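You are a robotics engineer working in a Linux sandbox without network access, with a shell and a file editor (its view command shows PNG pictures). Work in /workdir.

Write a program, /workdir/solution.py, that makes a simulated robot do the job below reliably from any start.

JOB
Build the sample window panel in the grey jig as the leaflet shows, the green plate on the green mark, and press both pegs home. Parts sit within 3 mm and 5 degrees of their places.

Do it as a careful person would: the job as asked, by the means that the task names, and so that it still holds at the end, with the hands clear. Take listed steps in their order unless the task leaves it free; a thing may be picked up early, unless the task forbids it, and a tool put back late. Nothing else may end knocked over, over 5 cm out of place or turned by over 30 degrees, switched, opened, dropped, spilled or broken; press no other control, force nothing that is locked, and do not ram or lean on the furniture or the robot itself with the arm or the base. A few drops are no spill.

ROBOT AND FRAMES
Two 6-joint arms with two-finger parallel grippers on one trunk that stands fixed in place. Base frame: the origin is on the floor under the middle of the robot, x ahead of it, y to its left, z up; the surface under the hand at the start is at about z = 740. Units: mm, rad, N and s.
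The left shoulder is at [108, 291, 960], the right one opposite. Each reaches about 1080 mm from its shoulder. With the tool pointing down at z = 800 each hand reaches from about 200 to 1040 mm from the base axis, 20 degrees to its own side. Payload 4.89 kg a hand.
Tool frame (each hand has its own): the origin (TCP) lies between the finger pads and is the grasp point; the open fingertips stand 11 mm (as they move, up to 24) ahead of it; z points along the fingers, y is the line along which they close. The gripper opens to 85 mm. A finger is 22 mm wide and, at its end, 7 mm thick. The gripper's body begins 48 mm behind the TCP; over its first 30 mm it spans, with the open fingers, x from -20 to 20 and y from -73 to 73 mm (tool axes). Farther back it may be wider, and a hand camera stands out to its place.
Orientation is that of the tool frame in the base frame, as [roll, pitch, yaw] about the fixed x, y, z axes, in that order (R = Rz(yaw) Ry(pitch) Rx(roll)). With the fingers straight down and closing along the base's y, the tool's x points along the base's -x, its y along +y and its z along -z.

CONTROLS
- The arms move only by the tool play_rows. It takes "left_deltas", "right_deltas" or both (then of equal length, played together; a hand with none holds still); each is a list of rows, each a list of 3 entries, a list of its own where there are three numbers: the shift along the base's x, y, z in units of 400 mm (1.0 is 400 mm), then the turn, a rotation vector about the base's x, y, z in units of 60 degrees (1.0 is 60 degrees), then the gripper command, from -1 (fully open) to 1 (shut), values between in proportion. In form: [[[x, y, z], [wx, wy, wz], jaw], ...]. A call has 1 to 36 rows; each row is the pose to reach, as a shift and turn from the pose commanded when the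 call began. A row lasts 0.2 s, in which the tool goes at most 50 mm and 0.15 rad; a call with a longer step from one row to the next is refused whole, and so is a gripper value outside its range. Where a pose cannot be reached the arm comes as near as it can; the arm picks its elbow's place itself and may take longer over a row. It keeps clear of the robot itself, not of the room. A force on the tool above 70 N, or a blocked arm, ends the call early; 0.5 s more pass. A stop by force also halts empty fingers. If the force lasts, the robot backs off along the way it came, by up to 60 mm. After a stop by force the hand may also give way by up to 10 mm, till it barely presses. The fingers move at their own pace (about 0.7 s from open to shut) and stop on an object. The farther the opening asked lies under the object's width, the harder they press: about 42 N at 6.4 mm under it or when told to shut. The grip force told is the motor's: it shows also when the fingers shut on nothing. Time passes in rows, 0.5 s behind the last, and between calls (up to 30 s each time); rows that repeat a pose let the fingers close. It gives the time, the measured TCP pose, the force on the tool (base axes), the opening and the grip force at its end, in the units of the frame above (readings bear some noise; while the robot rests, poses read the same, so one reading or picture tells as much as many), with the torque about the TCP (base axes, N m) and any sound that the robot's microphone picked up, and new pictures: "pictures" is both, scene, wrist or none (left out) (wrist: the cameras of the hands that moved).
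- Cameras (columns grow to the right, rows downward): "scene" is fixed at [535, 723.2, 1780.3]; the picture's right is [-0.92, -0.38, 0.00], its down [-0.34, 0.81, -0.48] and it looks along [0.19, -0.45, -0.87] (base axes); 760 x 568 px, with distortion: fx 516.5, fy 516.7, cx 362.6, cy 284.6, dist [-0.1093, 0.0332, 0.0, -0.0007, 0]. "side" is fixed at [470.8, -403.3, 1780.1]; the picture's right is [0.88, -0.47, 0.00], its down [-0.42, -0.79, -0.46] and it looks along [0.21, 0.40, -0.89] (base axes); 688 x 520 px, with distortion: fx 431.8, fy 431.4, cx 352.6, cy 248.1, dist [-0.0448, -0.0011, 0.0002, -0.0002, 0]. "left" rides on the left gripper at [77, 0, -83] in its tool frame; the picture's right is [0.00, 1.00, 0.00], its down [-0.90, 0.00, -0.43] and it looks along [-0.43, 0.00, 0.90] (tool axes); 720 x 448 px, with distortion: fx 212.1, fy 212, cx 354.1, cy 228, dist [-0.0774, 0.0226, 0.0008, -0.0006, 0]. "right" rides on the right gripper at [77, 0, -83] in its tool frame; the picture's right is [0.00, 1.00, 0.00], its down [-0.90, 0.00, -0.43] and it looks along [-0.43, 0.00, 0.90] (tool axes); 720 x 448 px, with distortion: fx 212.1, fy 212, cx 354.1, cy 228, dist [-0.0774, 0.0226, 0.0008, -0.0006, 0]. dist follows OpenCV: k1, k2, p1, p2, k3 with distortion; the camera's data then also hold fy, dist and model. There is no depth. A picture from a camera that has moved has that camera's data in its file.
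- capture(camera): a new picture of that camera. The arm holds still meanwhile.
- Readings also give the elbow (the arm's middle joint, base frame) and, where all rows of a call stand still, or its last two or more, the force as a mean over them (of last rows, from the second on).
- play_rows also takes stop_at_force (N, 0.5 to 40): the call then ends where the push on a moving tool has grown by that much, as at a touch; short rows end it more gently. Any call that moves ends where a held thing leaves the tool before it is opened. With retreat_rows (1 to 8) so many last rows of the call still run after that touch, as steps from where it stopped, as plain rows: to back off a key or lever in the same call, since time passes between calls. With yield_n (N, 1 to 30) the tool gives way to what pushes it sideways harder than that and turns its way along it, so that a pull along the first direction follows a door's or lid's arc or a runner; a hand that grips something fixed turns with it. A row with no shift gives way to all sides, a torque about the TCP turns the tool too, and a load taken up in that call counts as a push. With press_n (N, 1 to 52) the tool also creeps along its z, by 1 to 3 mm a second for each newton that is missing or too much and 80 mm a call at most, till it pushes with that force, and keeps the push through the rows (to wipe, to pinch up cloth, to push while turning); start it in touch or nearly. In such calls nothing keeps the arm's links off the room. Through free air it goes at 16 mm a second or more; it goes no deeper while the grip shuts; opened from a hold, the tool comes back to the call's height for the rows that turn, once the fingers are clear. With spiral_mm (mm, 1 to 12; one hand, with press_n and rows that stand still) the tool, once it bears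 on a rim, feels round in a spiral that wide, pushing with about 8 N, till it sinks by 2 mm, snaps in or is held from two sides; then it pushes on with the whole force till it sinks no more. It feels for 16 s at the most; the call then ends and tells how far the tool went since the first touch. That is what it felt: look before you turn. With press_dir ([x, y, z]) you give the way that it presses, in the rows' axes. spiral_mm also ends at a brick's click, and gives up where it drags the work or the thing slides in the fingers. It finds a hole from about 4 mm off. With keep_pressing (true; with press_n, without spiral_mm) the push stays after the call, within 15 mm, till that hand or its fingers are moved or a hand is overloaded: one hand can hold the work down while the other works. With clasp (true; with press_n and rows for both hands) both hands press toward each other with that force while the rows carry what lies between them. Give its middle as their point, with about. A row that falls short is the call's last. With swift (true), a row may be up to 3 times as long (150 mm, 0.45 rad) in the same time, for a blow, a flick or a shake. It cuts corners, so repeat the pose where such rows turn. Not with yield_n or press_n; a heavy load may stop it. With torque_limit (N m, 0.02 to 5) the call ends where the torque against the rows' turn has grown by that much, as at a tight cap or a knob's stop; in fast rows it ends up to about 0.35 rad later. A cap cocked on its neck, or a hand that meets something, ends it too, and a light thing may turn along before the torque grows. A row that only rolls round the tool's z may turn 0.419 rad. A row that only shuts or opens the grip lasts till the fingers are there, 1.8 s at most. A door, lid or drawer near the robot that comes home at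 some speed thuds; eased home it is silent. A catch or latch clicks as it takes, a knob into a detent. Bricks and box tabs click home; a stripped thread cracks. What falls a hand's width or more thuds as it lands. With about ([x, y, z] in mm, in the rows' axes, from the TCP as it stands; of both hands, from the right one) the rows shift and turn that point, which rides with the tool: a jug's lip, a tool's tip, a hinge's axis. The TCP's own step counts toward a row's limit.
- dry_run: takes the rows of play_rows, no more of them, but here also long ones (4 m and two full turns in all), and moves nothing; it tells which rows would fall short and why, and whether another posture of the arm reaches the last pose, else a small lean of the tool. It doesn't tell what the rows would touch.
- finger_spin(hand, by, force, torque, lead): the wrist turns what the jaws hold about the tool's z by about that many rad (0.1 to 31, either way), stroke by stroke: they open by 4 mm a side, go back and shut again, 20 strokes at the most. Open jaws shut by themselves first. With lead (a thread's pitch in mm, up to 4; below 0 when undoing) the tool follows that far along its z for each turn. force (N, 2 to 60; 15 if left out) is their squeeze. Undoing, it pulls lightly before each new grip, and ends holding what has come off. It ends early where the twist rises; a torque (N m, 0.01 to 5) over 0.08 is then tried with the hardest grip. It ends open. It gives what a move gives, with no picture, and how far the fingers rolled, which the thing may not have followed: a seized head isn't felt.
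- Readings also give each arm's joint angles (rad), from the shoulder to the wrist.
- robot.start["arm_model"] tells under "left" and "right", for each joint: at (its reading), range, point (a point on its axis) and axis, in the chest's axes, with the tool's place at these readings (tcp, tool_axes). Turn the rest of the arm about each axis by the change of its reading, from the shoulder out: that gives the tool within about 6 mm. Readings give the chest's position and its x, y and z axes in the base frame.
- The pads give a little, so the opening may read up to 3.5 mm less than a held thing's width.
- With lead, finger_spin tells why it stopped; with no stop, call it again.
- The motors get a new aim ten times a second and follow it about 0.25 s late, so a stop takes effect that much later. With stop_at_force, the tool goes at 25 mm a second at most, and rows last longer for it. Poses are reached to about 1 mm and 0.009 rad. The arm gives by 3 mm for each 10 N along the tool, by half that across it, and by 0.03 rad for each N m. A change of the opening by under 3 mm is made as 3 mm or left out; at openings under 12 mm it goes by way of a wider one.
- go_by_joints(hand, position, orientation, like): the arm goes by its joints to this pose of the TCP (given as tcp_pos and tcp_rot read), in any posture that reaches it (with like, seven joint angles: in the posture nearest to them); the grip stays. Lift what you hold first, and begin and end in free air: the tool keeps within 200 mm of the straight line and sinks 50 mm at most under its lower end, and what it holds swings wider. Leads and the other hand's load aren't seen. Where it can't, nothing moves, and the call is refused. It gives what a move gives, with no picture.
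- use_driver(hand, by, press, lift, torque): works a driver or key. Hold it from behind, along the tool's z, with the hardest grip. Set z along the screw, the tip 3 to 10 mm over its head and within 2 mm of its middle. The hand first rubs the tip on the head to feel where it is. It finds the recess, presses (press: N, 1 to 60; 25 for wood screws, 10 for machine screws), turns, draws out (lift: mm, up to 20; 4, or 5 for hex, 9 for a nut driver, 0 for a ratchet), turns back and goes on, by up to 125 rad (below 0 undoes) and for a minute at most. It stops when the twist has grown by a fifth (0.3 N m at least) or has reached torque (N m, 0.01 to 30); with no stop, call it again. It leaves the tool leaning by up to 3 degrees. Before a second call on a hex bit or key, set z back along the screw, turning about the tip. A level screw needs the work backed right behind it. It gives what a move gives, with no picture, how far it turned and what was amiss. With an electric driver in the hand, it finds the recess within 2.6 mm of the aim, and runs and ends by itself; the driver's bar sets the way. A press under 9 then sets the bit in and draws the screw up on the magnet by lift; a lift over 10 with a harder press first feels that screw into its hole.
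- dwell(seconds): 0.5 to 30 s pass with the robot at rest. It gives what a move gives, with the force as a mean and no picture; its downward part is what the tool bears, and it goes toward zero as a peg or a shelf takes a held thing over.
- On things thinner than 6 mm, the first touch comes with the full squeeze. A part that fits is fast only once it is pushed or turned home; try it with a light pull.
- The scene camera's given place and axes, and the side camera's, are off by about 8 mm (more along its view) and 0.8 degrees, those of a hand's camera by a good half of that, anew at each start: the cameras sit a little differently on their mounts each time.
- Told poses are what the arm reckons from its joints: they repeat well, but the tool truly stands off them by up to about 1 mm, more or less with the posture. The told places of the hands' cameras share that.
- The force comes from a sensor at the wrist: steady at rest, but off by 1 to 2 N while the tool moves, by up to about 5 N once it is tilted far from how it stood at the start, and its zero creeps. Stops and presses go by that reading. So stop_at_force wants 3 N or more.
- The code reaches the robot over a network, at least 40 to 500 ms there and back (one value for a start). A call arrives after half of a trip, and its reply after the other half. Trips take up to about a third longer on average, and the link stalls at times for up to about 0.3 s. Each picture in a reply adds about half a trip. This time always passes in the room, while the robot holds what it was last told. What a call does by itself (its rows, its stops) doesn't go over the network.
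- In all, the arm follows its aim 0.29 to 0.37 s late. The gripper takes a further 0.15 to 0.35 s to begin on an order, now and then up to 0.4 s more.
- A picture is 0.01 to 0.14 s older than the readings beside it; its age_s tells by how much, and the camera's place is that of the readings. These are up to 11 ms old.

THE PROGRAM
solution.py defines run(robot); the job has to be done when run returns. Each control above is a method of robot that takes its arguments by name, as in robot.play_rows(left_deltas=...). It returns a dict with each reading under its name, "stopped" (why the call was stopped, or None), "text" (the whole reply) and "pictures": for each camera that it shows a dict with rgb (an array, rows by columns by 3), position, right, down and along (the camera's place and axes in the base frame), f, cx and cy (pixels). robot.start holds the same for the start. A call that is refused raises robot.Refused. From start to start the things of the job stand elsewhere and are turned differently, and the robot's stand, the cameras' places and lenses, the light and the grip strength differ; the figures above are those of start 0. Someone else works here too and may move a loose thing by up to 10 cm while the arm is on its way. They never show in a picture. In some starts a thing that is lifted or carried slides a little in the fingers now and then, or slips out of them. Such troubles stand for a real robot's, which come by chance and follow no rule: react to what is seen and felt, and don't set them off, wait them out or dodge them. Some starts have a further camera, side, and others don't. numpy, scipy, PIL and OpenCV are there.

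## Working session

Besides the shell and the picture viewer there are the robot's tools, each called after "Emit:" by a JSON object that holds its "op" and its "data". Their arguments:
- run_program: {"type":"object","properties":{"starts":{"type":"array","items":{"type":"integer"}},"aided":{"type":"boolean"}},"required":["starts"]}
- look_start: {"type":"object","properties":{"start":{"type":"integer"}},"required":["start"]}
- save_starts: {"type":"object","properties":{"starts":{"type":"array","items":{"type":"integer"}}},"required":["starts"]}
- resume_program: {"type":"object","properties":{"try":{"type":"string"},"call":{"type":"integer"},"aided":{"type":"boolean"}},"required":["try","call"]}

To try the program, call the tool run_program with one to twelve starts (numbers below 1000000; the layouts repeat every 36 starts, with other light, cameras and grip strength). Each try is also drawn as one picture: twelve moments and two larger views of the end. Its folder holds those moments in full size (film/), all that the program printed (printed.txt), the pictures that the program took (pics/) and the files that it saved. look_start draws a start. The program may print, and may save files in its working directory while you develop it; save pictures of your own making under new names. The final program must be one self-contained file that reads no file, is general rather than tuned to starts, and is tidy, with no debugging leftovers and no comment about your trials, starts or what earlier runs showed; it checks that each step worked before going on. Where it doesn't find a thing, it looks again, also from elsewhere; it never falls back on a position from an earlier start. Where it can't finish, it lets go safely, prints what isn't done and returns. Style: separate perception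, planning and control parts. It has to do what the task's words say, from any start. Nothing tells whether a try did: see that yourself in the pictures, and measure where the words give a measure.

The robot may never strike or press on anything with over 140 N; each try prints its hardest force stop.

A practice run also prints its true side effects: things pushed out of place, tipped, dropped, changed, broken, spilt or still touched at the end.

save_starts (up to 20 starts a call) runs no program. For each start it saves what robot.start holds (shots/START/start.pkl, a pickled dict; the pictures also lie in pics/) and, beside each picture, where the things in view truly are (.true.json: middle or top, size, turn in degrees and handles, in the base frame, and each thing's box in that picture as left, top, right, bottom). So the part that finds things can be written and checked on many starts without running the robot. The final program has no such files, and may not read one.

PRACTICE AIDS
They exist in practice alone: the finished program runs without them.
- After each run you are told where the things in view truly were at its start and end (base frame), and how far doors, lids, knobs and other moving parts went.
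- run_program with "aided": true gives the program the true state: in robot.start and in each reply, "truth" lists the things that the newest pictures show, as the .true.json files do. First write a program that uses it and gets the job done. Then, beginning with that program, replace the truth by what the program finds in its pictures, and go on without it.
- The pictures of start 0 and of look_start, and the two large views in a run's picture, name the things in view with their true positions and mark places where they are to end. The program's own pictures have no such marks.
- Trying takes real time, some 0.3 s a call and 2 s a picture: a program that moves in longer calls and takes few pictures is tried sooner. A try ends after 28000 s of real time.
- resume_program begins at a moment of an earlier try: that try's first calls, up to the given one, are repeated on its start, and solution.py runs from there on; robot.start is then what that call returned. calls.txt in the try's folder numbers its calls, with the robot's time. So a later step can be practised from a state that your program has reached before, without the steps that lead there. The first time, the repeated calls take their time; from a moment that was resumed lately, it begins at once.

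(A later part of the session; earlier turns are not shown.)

```bash
cd /workdir && cat src/g_planning.py src/m_control.py
```

```text
DETOURS = (0, 0), (30, 0), (30, 70), (30, -90), (90, 0), (90, 160), (90, -150), (170, 0), (170, 250)  # higher, nearer


def clearance(scene, points, radii=0.0, without=None, enough=30.0):
    """How far spheres stay from the table and from all on it, but for one part."""
    radii = np.broadcast_to(radii, len(points))
    least = min(enough, (points[:, 2] - radii).min() - scene.table_z)
    middle = points.mean(0)
    spread = (norm(points - middle, axis=1) + radii).max()
    for body in scene.bodies + [Body(LEAFLET, scene.jig.T)]:
        to_body = inv(body.T)
        if body is without or box_distance(body.shape.hull, apply(to_body, [middle]))[0] > spread + least:
            continue
        local = apply(to_body, points)
        near = box_distance(body.shape.hull, local) - radii < least
        if near.any():
            least = min(least, (box_distance(body.shape.boxes, local[near]) - radii[near]).min())
    return least


def arm_clearance(scene, arm, tool, opening, without=None):
    """How far the hand and the wrist stay from everything but one part."""
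    hand = clearance(scene, apply(tool, hand_bulk(round(opening))), without=without)
    return min(hand, clearance(scene, *arm.kinematics.wrist_spheres(tool), without) - 8)


def part_clearance(scene, part, T):
    return clearance(scene, apply(T, part.shape.bulk), without=part)


def within_reach(arm, tool, spare=10.0):
    """The pose itself, or the nearest one in line with the arm's base that it reaches."""
    inward = unit((arm.kinematics.base - tool[:3, 3]) * [1, 1, 0])
    for distance in sorted(np.arange(-150, 400, 5.0), key=abs):
        if arm.kinematics.solve(shifted(tool, inward * distance))[2] >= spare:
            return shifted(tool, inward * distance)
    return tool


def plan_route(scene, arm, start, goal, opening, held=None, hold=None):
    """Rows that take the hand, with what it holds, to a pose without touching anything; None if there are none."""
    def room(tool):
        hand = arm_clearance(scene, arm, tool, opening, held)
        return min(hand, part_clearance(scene, held, tool @ hold)) if held else hand

    def waypoint(tool, z, pull):
        inward = unit((arm.kinematics.base - tool[:3, 3]) * [1, 1, 0])
        return within_reach(arm, shifted(tool, Z * (z - tool[2, 3]) + inward * pull))

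    need = min(20.0, room(start) - 1, room(goal) - 1)
    top = max(start[2, 3], goal[2, 3])
    detours = [[]] + [[waypoint(start, top + lift, pull), waypoint(goal, top + lift, pull)] for lift, pull in DETOURS]
    for detour in detours:
        stops = [start] + detour + [goal]
        rows = [T for a, b in zip(stops, stops[1:]) if norm(difference(a, b)) > 1e-6 for T in arm.kinematics.line(a, b)]
        if all(arm.kinematics.solve(T)[2] > 0 for T in rows) and all(room(T) >= need for T in rows):
            return rows
    return None


def parking(arm):
    return tool_pose(np.array([420, 540, 1050]) * arm.kinematics.mirror)


Grasp = namedtuple("Grasp", "tool width opening face cost")  # in the part's frame; face: the side the hand comes from
Move = namedtuple("Move", "arm part grasp start goal cost final")
LIFT = 85.0  # how far a part is raised to clear its neighbours
PEG_START = 16.0  # how deep a peg is set into its hole before it is let go
TOLERANCE = 3.0


def beam_grasps(kind, fetching):
    """Ways to hold a beam, or the board by a rail. Those for fetching it need not be fit for seating it."""
    sites, depths, pitches = [(s, 0, abs(s) / 14) for s in (0, -18, 18, -36, 36)], {28.0: 0, 16.0: 2.5}, (0, 8, 16, 24)
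    if kind is SHEATHING:
        sites, depths, pitches = [(s, side * 80.75, abs(s) / 14) for s in (0, -25, 25) for side in (-1, 1)], {7.5: 0}, (0, 10)
    elif kind is BLOCKS and not fetching:
        sites, depths, pitches = sites[:3], {11.0: 0}, (0, 8)
    leans = [(sign * pitch, 0) for pitch in pitches + (34, 45) * fetching for sign in (1, -1)][1:]
    if fetching:
        leans += [(pitch, roll) for pitch in (0, -20, 20, -35, 35) for roll in (-8, 8, -15, 15, -22, 22)]
    for quarter in range(4 if fetching else 1):
        side = pose(rotation=expm(X * quarter * np.pi / 2))
        width, height = np.abs(kind.shape.size @ side[:3, 1:3])
        width = 38.5 if kind is SHEATHING else width
        for (x, y, site_cost), depth, (pitch, roll), yaw, gap in itertools.product(sites, depths, leans, (0, np.pi), (5, 3)):
            tool = tool_pose((x, y, height / 2 - depth), yaw, rad(pitch), rad(roll)) @ pose((0, 0, -finger_tip(width)))
            opening = (width + 2 * gap) / np.cos(rad(roll)) + 1.5 * depth * np.sin(rad(abs(roll)))
            cost = site_cost + depths[depth] + abs(pitch) / 6 + abs(roll) / 2.5 + (gap < 5)
            if opening < 85:
                yield Grasp(side @ tool, width, opening, side[:3, 2], cost)


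def peg_grasps(fetching):
    """Ways to hold a lying peg: to seat it, by its head and leaning toward its tip; to fetch it, also end to end."""
    head = apply(PEG_LYING, X * (PEG_HEAD - PEG.size[0]) / 2)
    if fetching:
        sites = (head, 0, 2 * PEG_HEAD_RADIUS, 0), (Z * head[2], 90, PEG.size[0], 2)
        leans = itertools.product((0, -12, 12, -24, 24, -35, 35, -45, 45, -52, 52), (0, -9, 9), (0, -16, 16))
        ways = [(site, yaw + skew, width, lean, roll, cost + abs(lean) / 12 + abs(roll) / 3 + abs(skew) / 4)
                for (lean, roll, skew), (site, yaw, width, cost) in itertools.product(leans, sites) if not (yaw and roll)]
    else:
        ways = [(head, 0, 2 * PEG_HEAD_RADIUS, lean, 0, abs(lean - 42) / 5) for lean in (42, 48, 35, 28, 22)]
    for (site, yaw, width, lean, roll, cost), back, gap in itertools.product(ways, (0, 1), (7, 4.5)):
        pitch, aside = rad(lean) * (-1) ** back, np.clip(lean / 10, -4, 4) * (-1) ** back
        low = (11 - abs(aside)) * abs(np.sin(pitch)) + (width / 2 + gap + 8) * abs(np.sin(rad(roll))) * np.cos(pitch)
        ahead = (site[2] - 2 - low) / np.cos(pitch)
        tool = tool_pose(site, rad(yaw) + back * np.pi, pitch, rad(roll)) @ pose((-aside, 0, ahead - finger_tip(width)))
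        yield Grasp(inv(PEG_LYING) @ tool, width, width + 2 * gap, None, cost + 0.1 * back + (gap < 7))


@functools.lru_cache(maxsize=None)
def grasps_of(kind, fetching):
    return sorted(peg_grasps(fetching) if kind is PEGS else beam_grasps(kind, fetching), key=lambda grasp: grasp.cost)


def way_out(T, grasp):
    """The direction in which the open hand leaves a part at T."""
    return Z if grasp.face is None else T[:3, :3] @ grasp.face


def hold_of(grasp, tool=None):
    """The part's pose in the tool frame once the pads have squared it up; tool is where they truly shut on it."""
    held = inv(grasp.tool if tool is None else tool)
    across = grasp.tool[:3, 1] if grasp.face is None else np.rint(grasp.tool[:3, 1] * 0.75)
    site = apply(held @ grasp.tool, Z * finger_tip(grasp.width))
    return nudged(pose(site), np.r_[0, -site[1], 0, turn_between(held[:3, :3] @ across, Y)]) @ pose(-site) @ held


def can_work_at(scene, arm, part, tool, opening, out=Z):
    """Whether the hand can come to a pose against the direction out, open that wide, and rise from it again."""
    poses = [shifted(tool, offset) for offset in (0, out * 25, out * LIFT, Z * LIFT)]
    return (all(arm.kinematics.reaches(T, 6) for T in poses)
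            and all(arm_clearance(scene, arm, T, opening, part) > (0.3 if part.kind is PEGS else 1.2) for T in poses))


def release_height(part):
    """How far above its seat a part is let go. The fingers do not fit into a bay, nor under a peg's head."""
    return {BLOCKS: 16.0, PEGS: PEG_SHANK - PEG_START}.get(part.kind, 0.0)


def can_release(scene, arm, part, grasp, goal, hold, final):
    tool = shifted(goal, Z * release_height(part) * final) @ inv(hold)
    return can_work_at(scene, arm, part, tool, grasp.width + 8, way_out(goal, grasp))


def has_ways(scene, move):
    """Whether the hand can come from its parking place, carry the part, and go back."""
    arm, part, grasp = move[:3]
    hold = hold_of(grasp)
    pick, place = move.start @ grasp.tool, move.goal @ inv(hold)
    ways = ((parking(arm), shifted(pick, way_out(move.start, grasp) * LIFT), grasp.opening),
            (shifted(pick, Z * LIFT), shifted(place, Z * LIFT), grasp.width, part, hold),
            (shifted(place, way_out(move.goal, grasp) * LIFT), parking(arm), grasp.opening))
    return all(plan_route(scene, arm, *way) is not None for way in ways)


def plan_direct(scene, arms, part, start, goals, final):
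    """The best single move of a part from start to one of the goal poses, or None."""
    if min(part_clearance(scene, part, shifted(start, Z * rise)) for rise in (15, 35, 60)) < -4:
        return None
    for grasp in grasps_of(part.kind, not final):
        pick = start @ grasp.tool
        if pick[2, 2] > -0.55 or all(goal[2, :3] @ grasp.tool[:3, 2] > -0.5 for goal in goals):
            continue
        if any(norm(difference(pick, failed) * [1, 1, 1, 60, 60, 60]) < 16 for failed in scene.failed_picks):
            continue
        able = [arm for arm in arms if arm.kinematics.reaches(pick)]
        if not able or box_distance(part.shape.boxes, apply(grasp.tool, hand_bulk(round(grasp.opening)))).min() < 1:
            continue
        hold, out = hold_of(grasp), way_out(start, grasp)
        able = [arm for arm in able if can_work_at(scene, arm, part, pick, grasp.opening, out)]
        options = []
        for arm, goal in itertools.product(able, goals):
            place = goal @ inv(hold)
            if place[2, 2] < -0.5 and arm.kinematics.reaches(place):
                turn = abs(arm.kinematics.solve(pick)[1] - arm.kinematics.solve(place)[1])
                options.append((turn + norm(place[:3, 3] - arm.kinematics.base) / 300, arm, goal))
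        if options and part_clearance(scene, part, shifted(pick @ hold, Z * LIFT)) > 3:
            for _, arm, goal in sorted(options, key=lambda option: option[0]):
                move = Move(arm, part, grasp, start, goal, grasp.cost, final)
                if can_release(scene, arm, part, grasp, goal, hold, final) and has_ways(scene, move):
                    return move
    return None


# How a beam may rest on the table, by the number of quarter turns in the hand that bring it upright from there.
RESTS = [[np.zeros(3)], [Y * np.pi / 2, -Y * np.pi / 2], [X * np.pi / 2, -X * np.pi / 2, X * np.pi]]


def staging_places(scene, part, turns=0):
    """Free places on the table in front of the jig, where both arms reach a part."""
    yaws = (90, -90, 60, -60, 120, -120) + (0, 180, 30, -30, 150, -150) * (turns == 1 or part.kind is PEGS)
    for y, yaw, rest in itertools.product((0, 120, -120, 240, -240), yaws, RESTS[turns]):
        foot = scene.jig.T @ flat_pose(-235, y, -JIG_THICKNESS, rad(yaw))
        height = np.abs(expm(rest)[2]) @ part.shape.size / 2
        T = foot @ pose(Z * height, expm(rest)) if turns else lying(part.shape, foot)
        around = apply(T, part.shape.bulk) * [1, 1, 0] + Z * (scene.table_z + 30)
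        if clearance(scene, around, without=part) > 25:
            yield T


def plan_aside(scene, arms, part):
    """A move that only takes a part out of the way, or None."""
    for turns in range(len(RESTS)):
        move = plan_direct(scene, arms, part, part.T, list(staging_places(scene, part, turns)), False)
        if move:
            return move
    return None


def plan_move(scene, arms, part, goals, start=None, most_turns=2):
    """The next move of a part toward one of its goals: straight there, or first to a better place or way up."""
    start = part.T if start is None else start
    best = None
    if part.kind is SHEATHING or is_level(part.shape, start):
        best = plan_direct(scene, arms, part, start, goals, True)
    if part.kind is SHEATHING or (best and best.cost < 5):
        return best
    for turns in range(1 if best or part.kind is PEGS else most_turns + 1):
        places = list(itertools.islice(staging_places(scene, part, turns), 26)) if most_turns >= 0 else []
        for _ in range(8):
            fetch = plan_direct(scene, arms, part, start, places, False) if places else None
            if not fetch:
                break
            onward = plan_move(scene, arms, part, goals, fetch.goal, turns - 1)
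            if onward and (turns or onward.cost < 5):
                cost = fetch.cost + onward.cost + 4
                return best if best and best.cost <= cost else fetch._replace(cost=cost)
            places = [place for place in places if place is not fetch.goal]
    return best


def seats_of(scene, kind):
    """The poses in which a next part of this kind belongs, from the measured parts that take it."""
    def spanning(a, b):
        """The pose midway between two points, its x axis from the first to the second."""
        return flat_pose(*(a + b)[:2] / 2, kind.shape.size[2] / 2, np.arctan2(*(b - a)[1::-1]))

    def notch(part, distance, axis, side):
        """The middle of the floor of that notch of a seated part which lies on the given side."""
        floors = [(end * distance, TIMBER_WIDTH / 2 - NOTCH_DEPTH, 0) for end in (-1, 1)]
        return max(apply(inv(scene.jig.T) @ part.T, floors), key=lambda point: point[axis] * side)

    def in_order(parts, axis):
        return sorted(parts, key=lambda part: (inv(scene.jig.T) @ part.T)[axis, 3])

    if kind in (SOLE, HEAD):
        seats = [flat_pose(0, 0, 0, np.pi * (kind is SOLE)) @ pose((0, -PLATE_AT, TIMBER_HEIGHT / 2))]
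    elif kind is STUDS:
        plates = in_order(scene.seated(SOLE, HEAD), 1)
        seats = [spanning(*[notch(plate, STUD_AT, 0, side) for plate in plates][::side]) for side in (1, -1)]
    elif kind is TRIMMERS:
        studs = in_order(scene.seated(STUDS), 0)
        seats = [spanning(*[notch(stud, TRIMMER_AT, 1, side) for stud in studs]) for side in (1, -1)]
    elif kind is BLOCKS:
        frame = [(inv(scene.jig.T) @ part.T)[:3, 3] for part in scene.seated(SOLE, HEAD, TRIMMERS)]
        x = np.mean([(inv(scene.jig.T) @ stud.T)[0, 3] for stud in scene.seated(STUDS)])
        seats = [flat_pose(x, np.mean([p[1] for p in frame if p[1] * side > 0]), kind.shape.size[2] / 2) for side in (1, -1)]
    elif kind is PEGS:
        holes = apply(inv(scene.jig.T) @ scene.seated(SHEATHING)[0].T, [(s * PLATE_AT, 0, 0) for s in (-1, 1)])
        home = pose(Z * (PANEL_HEIGHT + (PEG_HEAD - PEG_SHANK) / 2), expm(Y * np.pi / 2))
        seats = [flat_pose(*hole[:2], 0, yaw) @ home for hole in holes for yaw in rad(np.arange(0, 360, 30))]
    else:
        holes = [(inv(scene.jig.T) @ plate.T)[:3, 3] for plate in scene.seated(SOLE, HEAD)]
        seats = [shifted(spanning(*holes), Z * TIMBER_HEIGHT)]
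    seats = [scene.jig.T @ seat for seat in seats]
    seats = [seat for seat in seats if all(norm(seat[:3, 3] - part.centre) > 30 for part in scene.seated(kind))]
    return seats if kind.shape in (PLATE, STUD, PEG) else seats + [seat @ HALF_TURN for seat in seats]


def off_seat(part, seat):
    """How far the two ends of a part's top lie from where they belong."""
    x, _, z = part.shape.size / 2
    ends = [(-x, 0, 0), (x, 0, 0)] if part.kind is PEGS else [(25 - x, 0, z), (x - 25, 0, z)]
    return apply(part.T, ends) - apply(seat, ends)


def seat_taken(scene, part, partly):
    """The free seat in which a part lies, or None. With partly, it need not be right down."""
    depth = {PLATE: POCKET_DEPTH, PEG: PEG_SHANK - BOARD_THICKNESS, BOARD: 0}.get(part.shape, TIMBER_HEIGHT)
    for seat in seats_of(scene, part.kind):
        if (np.abs(off_seat(part, seat)) < [TOLERANCE, TOLERANCE, max(depth * partly - 4, TOLERANCE)]).all():
            return seat
    return None


def board_misfit(scene, hole):
    """How far the board has to be drawn to bring one of its holes over the plate's. A first peg fixes it lengthwise."""
    axes = scene.seated(SHEATHING)[0].T[:3, :3]
    plate = min(scene.seated(SOLE, HEAD), key=lambda plate: norm(plate.centre - hole))
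    return axes @ ((plate.centre - hole) @ axes * [not scene.seated(PEGS), 1, 0])


class Entry:
    """Poses of a part that is cocked over a close seat, so that the bottom corner toward a given point leads."""

    def __init__(self, part, seat, toward):
        self.seat, self.length = seat, part.shape.size[0]
        self.rim = POCKET_DEPTH if part.shape is PLATE else TIMBER_HEIGHT
        self.signs = np.where(apply(inv(seat), toward)[:2] < 0, -1, 1)
        self.corner = part.shape.size / 2 * [*self.signs, -1]
        self.outward = (seat[:3, :2] * self.signs).T

    def pose(self, along, across, depth, rise=0.0, roll=0.0):
        """The corner lies that far outward of its place and under the rim; the other end is raised by rise."""
        turn = expm([-self.signs[1] * roll, self.signs[0] * rise / self.length, 0])
        return self.seat @ pose(self.corner + [*self.signs * [along, across], self.rim - depth], turn) @ pose(-self.corner)


def straight(start, end, count=3, rest=3):
    """Poses in even steps from start to end, and some more in which the arm comes to rest."""
    return [nudged(start, difference(end, start) * min(i / count, 1)) for i in range(1, count + rest + 1)]


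def rocking(start, end, length, sway=1.7, stride=1.3):
    """Poses that walk a part down a close fit from start to end.

    An end that rubs on its wall catches there. So the part is leaned against each end wall in turn,
    and only its free end is lowered.
    """
    step = difference(end, start)
    strokes = int(np.ceil(max(norm(step[:3]) / stride, 2)))
    rows, tilt = [start], 0.0
    for i in range(strokes):
        side = (-1) ** i
        rows += straight(rows[-1], nudged(start, step * i / strokes) @ on_foot(side * sway, tilt), 2, 0)
        tilt = -side * stride / length
        rows += straight(rows[-1], nudged(start, step * (i + 1) / strokes) @ on_foot(side * sway, tilt), 1, 1)
    return rows[1:] + straight(rows[-1], end, 2, 2)


def on_foot(shift, tilt):
    """A lengthwise shift of a part's underside, and a tilt about it."""
    return pose((shift, 0, -TIMBER_HEIGHT / 2), expm(Y * tilt)) @ pose(Z * TIMBER_HEIGHT / 2)


# ======================================================================================
# Control: one arm with its gripper and camera
# ======================================================================================

COMPLIANCE = np.array([0.15, 0.15, 0.3])  # mm for each N, in the tool's axes


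class Trouble(Exception):
    """A step did not work out."""


class Dropped(Trouble):
    """A part has left the fingers."""


class Link:
    """The robot and its newest readings."""

    def __init__(self, robot):
        self.robot, self.readings = robot, dict(robot.start)

    def call(self, name, **arguments):
        try:
            reply = getattr(self.robot, name)(**arguments)
        except self.robot.Refused as refusal:
            raise Trouble(f"{name} was refused: {refusal}") from refusal
        self.readings.update(reply)
        return reply


class Arm:
    """Rows count from the commanded pose, which is not told: aim keeps track of it."""

    def __init__(self, link, side):
        self.link, self.side = link, side
        self.kinematics = Kinematics(link.readings["arm_model"][side], np.array(link.readings["chest position"]))
        self.mount = Mount()
        self.jaw = 1 - 2 * min(self.opening, 85.0) / 85
        self.aim, self.landings = self.tool, 1
        self.free_force = self.force
        self.held, self.hold = None, None  # the part in the fingers, and its pose in the tool frame
        self.watch = None

    def reading(self, name):
        return self.link.readings[f"{self.side}_{name}"]

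    @property
    def told_tool(self):
        return pose(self.reading("tcp_pos"), Rotation.from_euler("xyz", self.reading("tcp_rot")).as_matrix())

    @property
    def tool(self):
        return self.mount.arm_error @ self.told_tool

    @property
    def pads(self):
        return self.tool @ pose(Z * 9)

    def take(self, part, hold):
        self.held, self.hold, part.T = part, hold, self.tool @ hold

    def set_error(self, error):
        """Takes on how the poses that this arm tells are off."""
        self.aim = error @ inv(self.mount.arm_error) @ self.aim
        self.mount.arm_error = error

    @property
    def opening(self):
        return float(self.reading("grip_width"))

    @property
    def force(self):
        return np.array(self.reading("contact_force"))

    @property
    def push(self):
        """The force that has come up since the last move through free air."""
        return self.force - self.free_force

    def play(self, poses, **options):
        """Plays tool poses as rows. Tells why the robot stopped early, if it did."""
        stopped = None
        while poses and not stopped:
            turns = [norm(difference(T, self.aim)[3:]) for T in poses[:36]]
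            count = next((i + 1 for i, turn in enumerate(turns) if turn > 2.8), len(turns))
            steps = [difference(T, self.aim) for T in poses[:count]]
            rows = [[(s[:3] / 400).tolist(), (s[3:] / rad(60)).tolist(), float(self.jaw)] for s in steps]
            stopped = self.link.call("play_rows", **{f"{self.side}_deltas": rows}, **options)["stopped"]
            self.aim, poses = poses[count - 1], poses[count:]
        axes = self.tool[:3, :3]
        unloaded = shifted(self.tool, -axes @ (COMPLIANCE * (self.push @ axes)))
        if stopped or "press_n" in options or norm(difference(unloaded, self.aim)[:3]) > 4:
            self.aim, self.landings = unloaded, 1
        if self.held:
            self.held.T = self.tool @ self.hold
            if self.opening < 6 or "left the tool" in (stopped or ""):
                lost, self.held = self.held, None
                raise Dropped(f"the {lost.kind.name} has slipped out of the fingers")
        return stopped

    def follow(self, poses):
        """Plays rows through free air. Each landing there tells a little more of the commanded pose."""
        stopped = self.play(poses)
        if stopped:
            raise Trouble(f"the {self.side} arm was stopped: {stopped}")
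        self.free_force = self.force
        self.landings = min(self.landings + 1, 8)
        self.aim = nudged(self.aim, difference(self.tool, self.aim) / self.landings)

    def move(self, goal, shift=45.0):
        self.follow(self.kinematics.line(self.aim, goal, shift))

    def feel(self, goal, force, step=5.0):
        """Goes toward a pose till the push grows by force. Tells whether it met something."""
        return bool(self.play(self.kinematics.line(self.aim, goal, step, ease=False), stop_at_force=force))

    def ask_opening(self, width):
        """Sets the opening that the next rows carry."""
        self.jaw = float(np.clip(1 - 2 * width / 85, -1, 1))

    def set_opening(self, width):
        self.ask_opening(width)
        self.play([self.aim])

    def look(self):
        picture = self.link.call("capture", camera=self.side)["pictures"][self.side]
        fingers_hide = self.held is None or self.held.shape in (BOARD, PEG)
        return View(picture, self.mount, self.told_tool, gripper_boxes(self.opening)[:None if fingers_hide else 2])
```

```bash
cd /workdir && cat src/n_skills.py
```

```text
# ======================================================================================
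# Control: skills
# ======================================================================================

GIVE = 0.8  # mm for each N by which the foot of a held part yields


class NoWay(Trouble):
    """No free path to a pose was found."""


class Snag(Trouble):
    """A held part did not go into its seat."""


class NotHome(Trouble):
    """A part that was put into its seat is not right in it."""


class Skills:
    def __init__(self, robot):
        self.link = Link(robot)
        self.left, self.right = self.arms = Arm(self.link, "left"), Arm(self.link, "right")
        self.scene = None
        self.part, self.move = None, None  # what is being worked on

    # ---- moving about ----

    def park(self, arm):
        if norm(arm.aim[:3, 3] - parking(arm)[:3, 3]) > 20:
            self.go(arm, parking(arm))

    def go(self, arm, goal):
        if self.scene:
            rows = plan_route(self.scene, arm, arm.aim, goal, arm.opening, arm.held, arm.hold)
        else:
            rows = arm.kinematics.line(arm.aim, goal)
        if rows is None:
            raise NoWay(f"the {arm.side} arm has no free way")
        if rows:
            arm.follow(rows)

    def travel(self, arm, goal):
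        """Takes one hand to a pose, with the other out of its way."""
        self.park(self.right if arm is self.left else self.left)
        self.go(arm, goal)

    def look_from(self, arm, tool, room=20):
        """Takes a picture from a tool pose, or from as near to it as the hand comes freely."""
        tool = within_reach(arm, tool)
        while self.scene and arm_clearance(self.scene, arm, tool, arm.opening) < room:
            tool = within_reach(arm, shifted(tool, Z * 20))
        self.travel(arm, tool)
        return arm.look()

    def nearest_arm(self, point):
        """The arm that is nearest to a point, and the heading from its base to there."""
        arm = min(self.arms, key=lambda arm: norm(point - arm.kinematics.base))
        return arm, np.arctan2(*(point - arm.kinematics.base)[1::-1])

    # ---- taking and leaving ----

    def check_place(self, part, view):
        """Updates a loose part and its neighbours from a view, in which it has to be where it was."""
        if not self.scene.find_again(part, [view]):
            raise Trouble(f"the {part.kind.name} is not where it was")
        for other in self.scene.loose():
            if other is not part and is_level(other.shape, other.T) and norm(other.centre - part.centre) < 200:
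                self.scene.refit(other, [view], 5)

    def pick(self, move):
        """Takes a part from in front of the hand and lifts it."""
        arm, part, grasp = move.arm, move.part, move.grasp
        out, tool = way_out(part.T, grasp), part.T @ grasp.tool
        rise = max(apply(part.T, part.shape.bulk) @ out) + 12 - apply(tool, Z * finger_tip(grasp.width)) @ out
        arm.ask_opening(grasp.opening)
        arm.move(shifted(tool, out * rise))
        self.check_place(part, arm.look())
        tool = part.T @ grasp.tool
        if norm(difference(shifted(tool, out * rise), arm.aim) * [1, 1, 1, 50, 50, 50]) > 2:
            arm.move(shifted(tool, out * rise))
        if arm.feel(tool, 8) and (arm.tool - tool)[:3, 3] @ out > 2.5:
            self.scene.failed_picks.append(tool)
            raise Trouble(f"the fingers met something at the {part.kind.name}")
        arm.set_opening(0)
        log("   gripped", arm.opening, arm.reading("gripper_force"), arm.push)
        if not grasp.width - 4 < arm.opening < (grasp.width + 4 if move.final else grasp.opening - 2):
            arm.set_opening(grasp.opening)
            self.scene.failed_picks.append(tool)
            raise Trouble(f"the fingers did not close on the {part.kind.name}")
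        arm.take(part, hold_of(grasp, inv(part.T) @ arm.tool))
        if move.final and part.kind is not PEGS:
            arm.watch = HoldWatch(part, arm.look(), arm.pads)
        arm.move(shifted(arm.aim, Z * LIFT), 30)

    def release(self, move):
        arm, out = move.arm, way_out(move.part.T, move.grasp)
        arm.held = None
        arm.set_opening(move.grasp.width + 10)
        arm.move(shifted(arm.aim, out * LIFT), 30)

    def set_down(self, move):
        arm = move.arm
        tool = move.goal @ inv(arm.hold)
        self.travel(arm, shifted(tool, Z * LIFT))
        arm.feel(shifted(tool, Z * 8), 5)
        arm.feel(shifted(arm.aim, -Z * 18), 4, 1.8)
        log("   set down", tool_error(arm, tool), arm.push)
        move.part.T = move.goal
        self.release(move)

    def press(self, point, force, rub=0.0):
        """Presses down on a point with the shut fingers, circling by rub. Tells how far above it they came to rest."""
        arm, heading = self.nearest_arm(point)
        tool = tool_pose(point + Z * finger_tip(0), heading)
        arm.ask_opening(0)
        self.travel(arm, shifted(tool, Z * 75))
        if arm.feel(shifted(tool, Z * 25), 4) or arm.feel(shifted(tool, -Z * 8), 4, 3):
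            for _ in range(4):
                before = arm.tool[2, 3]
                arm.play([shifted(arm.aim, offset) for offset in circle(rub, 7)] + [arm.aim], press_n=force)
                log("      pressed", tool_error(arm, tool), arm.push)
                if before - arm.tool[2, 3] < 0.7:
                    break
        height = arm.tool[2, 3] - tool[2, 3]
        arm.move(shifted(arm.tool, Z * 60), 20)
        return height

    # ---- seating ----

    def check_hold(self, arm):
        """Measures how the held part sits in the fingers; gives the angle by which it has swung there."""
        part, before = arm.held, arm.hold
        T = arm.watch.follow(arm.look(), part.T, arm.pads)
        if T is None:
            raise Trouble(f"the {part.kind.name} is not seen in the fingers")
        arm.take(part, inv(arm.tool) @ T)
        return abs(difference(arm.hold, before)[4])

    def guide(self, arm, poses, force=25):
        """Takes the held part through these poses. Tells whether it was stopped."""
        return bool(arm.play([T @ inv(arm.hold) for T in poses], stop_at_force=force))

    def slide(self, arm, start, way):
        """Slides the held part from a pose till it bears on a wall. Tells how far it was sent and where it first touched.

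        A wall that belongs to a loose part gives way, so a light push counts too if it lasts.
        """
        touches = []
        for sent in np.arange(1.2, 9, 1.2):
            self.guide(arm, straight(arm.aim @ arm.hold, shifted(start, way * sent)))
            log("      slide", round(sent, 1), tool_error(arm), "F", arm.push @ _state["seat"][:3, :3])
            push = -arm.push @ way
            touches = touches + [sent - push * GIVE] if push > 0.9 else []
            if push > 1.8 or len(touches) > 1:
                return sent, min(touches)
        raise Snag(f"the {arm.held.kind.name} met no wall")

    def enter(self, arm, entry, depth):
        """Starts the held part into its seat corner first, the way one does it by hand. Gives the seat as it was felt.

        The corner dips in well clear of the walls and is slid against the end wall. The other end follows and
        feels for its own wall; then both are slid against the side walls, and the part is righted.
        """
        lengthwise, sideways = entry.outward
        rise, roll, inside, aside = depth + 5, rad(14), -3.5, -4.0
        arm.move(entry.pose(inside, aside, -8, rise, roll) @ inv(arm.hold), 20)
        arm.follow([arm.aim] * 2)
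        self.guide(arm, straight(arm.aim @ arm.hold, entry.pose(inside, aside, depth, rise, roll), 5, 1))
        sent, first = np.array(self.slide(arm, entry.pose(-1.5, aside, depth, rise, roll), lengthwise)) - 1.5
        self.guide(arm, straight(arm.aim @ arm.hold, entry.pose(sent, aside, depth, 0, roll), 4, 1))
        _, play = self.slide(arm, entry.pose(first, aside, depth, 0, roll), -lengthwise)
        along = first - play / 2
        across = self.slide(arm, entry.pose(along, -2.5, depth, 0, roll), sideways)[1] - 2.5 + depth * np.tan(roll)
        self.guide(arm, straight(arm.aim @ arm.hold, entry.pose(along, across + 0.8, depth), 6, 2))
        log("      righted", round(first, 1), round(play, 1), round(across, 1), tool_error(arm), "F", arm.push @ _state["seat"][:3, :3])
        felt = shifted(entry.seat, lengthwise * along + sideways * (across - 0.6))
        self.guide(arm, straight(arm.aim @ arm.hold, shifted(felt, Z * (entry.rim - depth)), 1, 2))
        return felt

    def lower(self, arm, seat, heights):
        """Works the held part down to these heights over its seat, giving way to its side walls."""
        for height in heights:
            stopped = self.guide(arm, rocking(arm.aim @ arm.hold, shifted(seat, Z * height), arm.held.shape.size[0]), 20)
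            log("      lowered", height, stopped, tool_error(arm), "F", arm.push @ _state["seat"][:3, :3])
            if self.check_hold(arm) * arm.held.shape.size[0] / 2 > 4 or stopped:
                raise Snag(f"the {arm.held.kind.name} has caught")
            push = arm.push @ seat[:3, 1]
            seat = seat @ pose(Y * np.clip(push - np.clip(push, -0.8, 0.8), -2, 2) * GIVE)
        return seat

    def fit_beam(self, arm, seat, attempt):
        """Takes the held beam from over its seat down into it."""
        part = arm.held
        entry = Entry(part, seat, arm.kinematics.base)
        if attempt % 2:
            entry = Entry(part, seat, apply(seat, entry.corner * [-1, 1, 1]))
        last = max(release_height(part), 3)
        stages = [height for height in (entry.rim - 14, entry.rim - 36) if height > last + 4]
        felt = self.lower(arm, self.enter(arm, entry, (5.5, 7.0, 4.5)[attempt % 3]), stages + [last])
        if not release_height(part):
            arm.feel(shifted(felt, -Z * 4) @ inv(arm.hold), 7, 1.5)
        return seat

    def lay_board(self, arm, seat, attempt):
        arm.move(shifted(seat, Z * 16) @ inv(arm.hold), 20)
        arm.feel(shifted(seat, -Z * 4) @ inv(arm.hold), 3.5, 1.5)
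        return seat

    def sight_hole(self, arm, seat):
        """Measures the held peg and the board's hole in one picture. Gives the peg's seat under that hole."""
        peg, mouth = arm.held, apply(seat, X * PEG.neck)
        over = shifted(seat, Z * (PEG_SHANK + 12)) @ inv(arm.hold)
        arm.move(shifted(over, -26 * unit(over[:3, 0] * [1, 1, 0])), 20)
        arm.follow([arm.aim] * 2)
        view, face = arm.look(), apply(peg.T, -X * PEG.end)
        hole, head = find_ring(BOARD_HOLE, mouth, view, (4, 0.3)), find_ring(PEG_FACE, face, view, (4, 6))
        if head is None:
            raise Trouble("the peg is not seen in the fingers")
        log("      sighted", None if hole is None else (hole - mouth) @ flat(over), (head - face) @ flat(over), "misfit", board_misfit(self.scene, mouth) @ flat(over))
        arm.take(peg, inv(arm.tool) @ shifted(peg.T, head - face))
        return seat if hole is None else shifted(seat, hole - mouth)

    def probe(self, arm, rim, spread):
        """Dabs the held peg about a tool pose, at which its tip is level with a hole's rim, till it sinks in.

        It is lifted between dabs, since dragging its tip would swing it round in the fingers.
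        """
        for offset in [np.zeros(3)] + circle(spread / 2, 6) + circle(spread, 12):
            above = shifted(rim, offset + Z * 2.5)
            lifted = shifted(arm.aim, Z * max(above[2, 3] - arm.aim[2, 3], 0))
            arm.play([lifted] * 2 + arm.kinematics.line(lifted, above, 10) + [above])
            arm.feel(shifted(above, -Z * 10.5), 5, 1.3)
            log("      dab", offset @ flat(rim), (arm.tool - rim)[:3, 3] @ flat(rim), arm.push @ flat(rim))
            if rim[2, 3] - arm.tool[2, 3] > 5.5:
                return shifted(rim, offset)
        raise Trouble("the peg did not find its hole")

    def start_peg(self, arm, seat, attempt):
        """Sets the held peg through the board's hole into the plate's. On the way it draws the board into line."""
        misfit = board_misfit(self.scene, seat[:3, 3])
        rim = shifted(self.sight_hole(arm, seat), Z * PEG_SHANK) @ inv(arm.hold)
        self.probe(arm, shifted(self.probe(arm, rim, 4.0), misfit - Z * BOARD_THICKNESS), 3.6)
        return shifted(seat, misfit)

    def seat(self, move):
        """Carries the held part to its seat and puts it in."""
        arm, part, seat = move.arm, move.part, move.goal
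        put_in = {SHEATHING: self.lay_board, PEGS: self.start_peg}.get(part.kind, self.fit_beam)
        _state["seat"] = seat
        self.travel(arm, shifted(seat, Z * LIFT) @ inv(arm.hold))
        for attempt in range(3):
            if part.kind is not PEGS:
                self.check_hold(arm)
            if not can_release(self.scene, arm, part, move.grasp, seat, arm.hold, True):
                break
            try:
                part.T = part.seat = put_in(arm, seat, attempt)
                log("   down", tool_error(arm), arm.push)
                return self.release(move)
            except Snag as snag:
                log("SNAG", snag)
                arm.play(arm.kinematics.line(arm.aim, shifted(arm.aim, Z * (seat[2, 3] + LIFT + 15 - part.centre[2])), 10))
        raise Trouble(f"the {part.kind.name} does not go in as it is held")

    # ---- checking ----

    def block_is_home(self, arm, block):
        height = self.press(apply(block.seat, Z * BLOCK.size[2] / 2), 15)
        log("   block height", round(height, 1))
        block.T = shifted(block.seat, Z * height)
        return abs(height) < TOLERANCE

    def peg_is_upright(self, arm, peg):
        face = apply(peg.seat, -X * (PEG.end + release_height(peg)))
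        head = find_ring(PEG_FACE, face, arm.look(), (4, 8))
        log("   peg stands", None if head is None else head - face)
        return head is not None and norm((head - face)[:2]) < 4

    def view_jig(self, arm):
        """Two pictures of the jig, from far enough apart to tell heights well."""
        arm.ask_opening(85)
        return [self.look_from(arm, self.scene.jig.T @ tool_pose((x, y, 160), pitch=rad(-20))) for x, y in ((30, -55), (120, 55))]

    def is_seen_home(self, part, views):
        seen = self.scene.refit_seated(part, views)
        log("   seated at", seen, show(inv(self.scene.jig.T) @ part.T), off_seat(part, part.seat).ravel())
        return seen and np.abs(off_seat(part, part.seat)).max() < TOLERANCE

    def timber_is_home(self, arm, part):
        """Measures a beam or the board, closer if in doubt, and presses down an end that stands proud."""
        if self.is_seen_home(part, [arm.look()]):
            return True
        for _ in range(3):
            if self.is_seen_home(part, self.view_jig(arm)):
                return True
            heights = off_seat(part, part.seat)[:, 2]
            if heights.max() < 2 or part.kind is SHEATHING:
                break
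            x, _, z = part.shape.size / 2
            self.press(apply(part.seat, ((x - 25) * np.sign(heights[1] - heights[0]), 0, z)), 20)
        return False

    def confirm(self, arm, part):
        """Makes sure that a part lies right in its seat."""
        self.part = part
        if not {BLOCKS: self.block_is_home, PEGS: self.peg_is_upright}.get(part.kind, self.timber_is_home)(arm, part):
            part.seat = None
            raise NotHome(f"the {part.kind.name} is not home")

    def press_home(self, peg):
        """Presses a started peg right down. One that binds is worked loose with a circling press."""
        self.part = peg
        for force, rub in ((45, 0), (25, 3), (50, 0)):
            height = self.press(apply(peg.seat, -X * PEG.end), force, rub)
            log("   peg height", round(height, 1))
            peg.T = shifted(peg.seat, Z * height)
            if abs(height) < 2 and not rub:
                peg.pressed = True
                return
        peg.seat = None
        raise NotHome("a peg does not go home")

    # ---- whole moves ----

    def transfer(self, move, plan):
        """Looks at a part from where it will be taken, plans anew from what is seen, and carries the move out."""
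        def hover():
            return shifted(part.T @ move.grasp.tool, way_out(part.T, move.grasp) * LIFT)

        part = self.part = move.part
        for _ in range(3):
            arm = move.arm
            arm.ask_opening(85 if is_level(part.shape, part.T) and part.kind is not PEGS else move.grasp.opening)
            self.check_place(part, self.look_from(arm, hover(), 0))
            move = self.move = plan(part)
            if not move:
                raise Trouble(f"no hand can take the {part.kind.name}")
            if move.arm is arm:
                break
        log("move", part.kind.name, gdesc(move), show(part.T))
        if norm(difference(hover(), move.arm.aim) * [1, 1, 1, 99, 99, 99]) > 25:
            self.travel(move.arm, hover())
        self.pick(move)
        if move.final:
            self.seat(move)
            self.confirm(move.arm, part)
        else:
            self.set_down(move)

    def back_off(self):
        """Raises the hands that are low, straight up."""
        for arm in self.arms:
            if arm.aim[2, 3] < self.scene.table_z + 170:
                arm.play(arm.kinematics.line(arm.aim, within_reach(arm, shifted(arm.aim, Z * 100), 2), 15))

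    def put_aside(self):
        """Puts the held part down on a free place, or else back where it was, so that it can be taken anew."""
        arm, part, grasp = self.move[:3]
        places = (place for turns in range(len(RESTS)) for place in staging_places(self.scene, part, turns))
        usable = (place for place in places if (place @ inv(arm.hold))[2, 2] < -0.5
                  and can_release(self.scene, arm, part, grasp, place, arm.hold, False))
        self.set_down(self.move._replace(goal=next(usable, self.move.start)))
```

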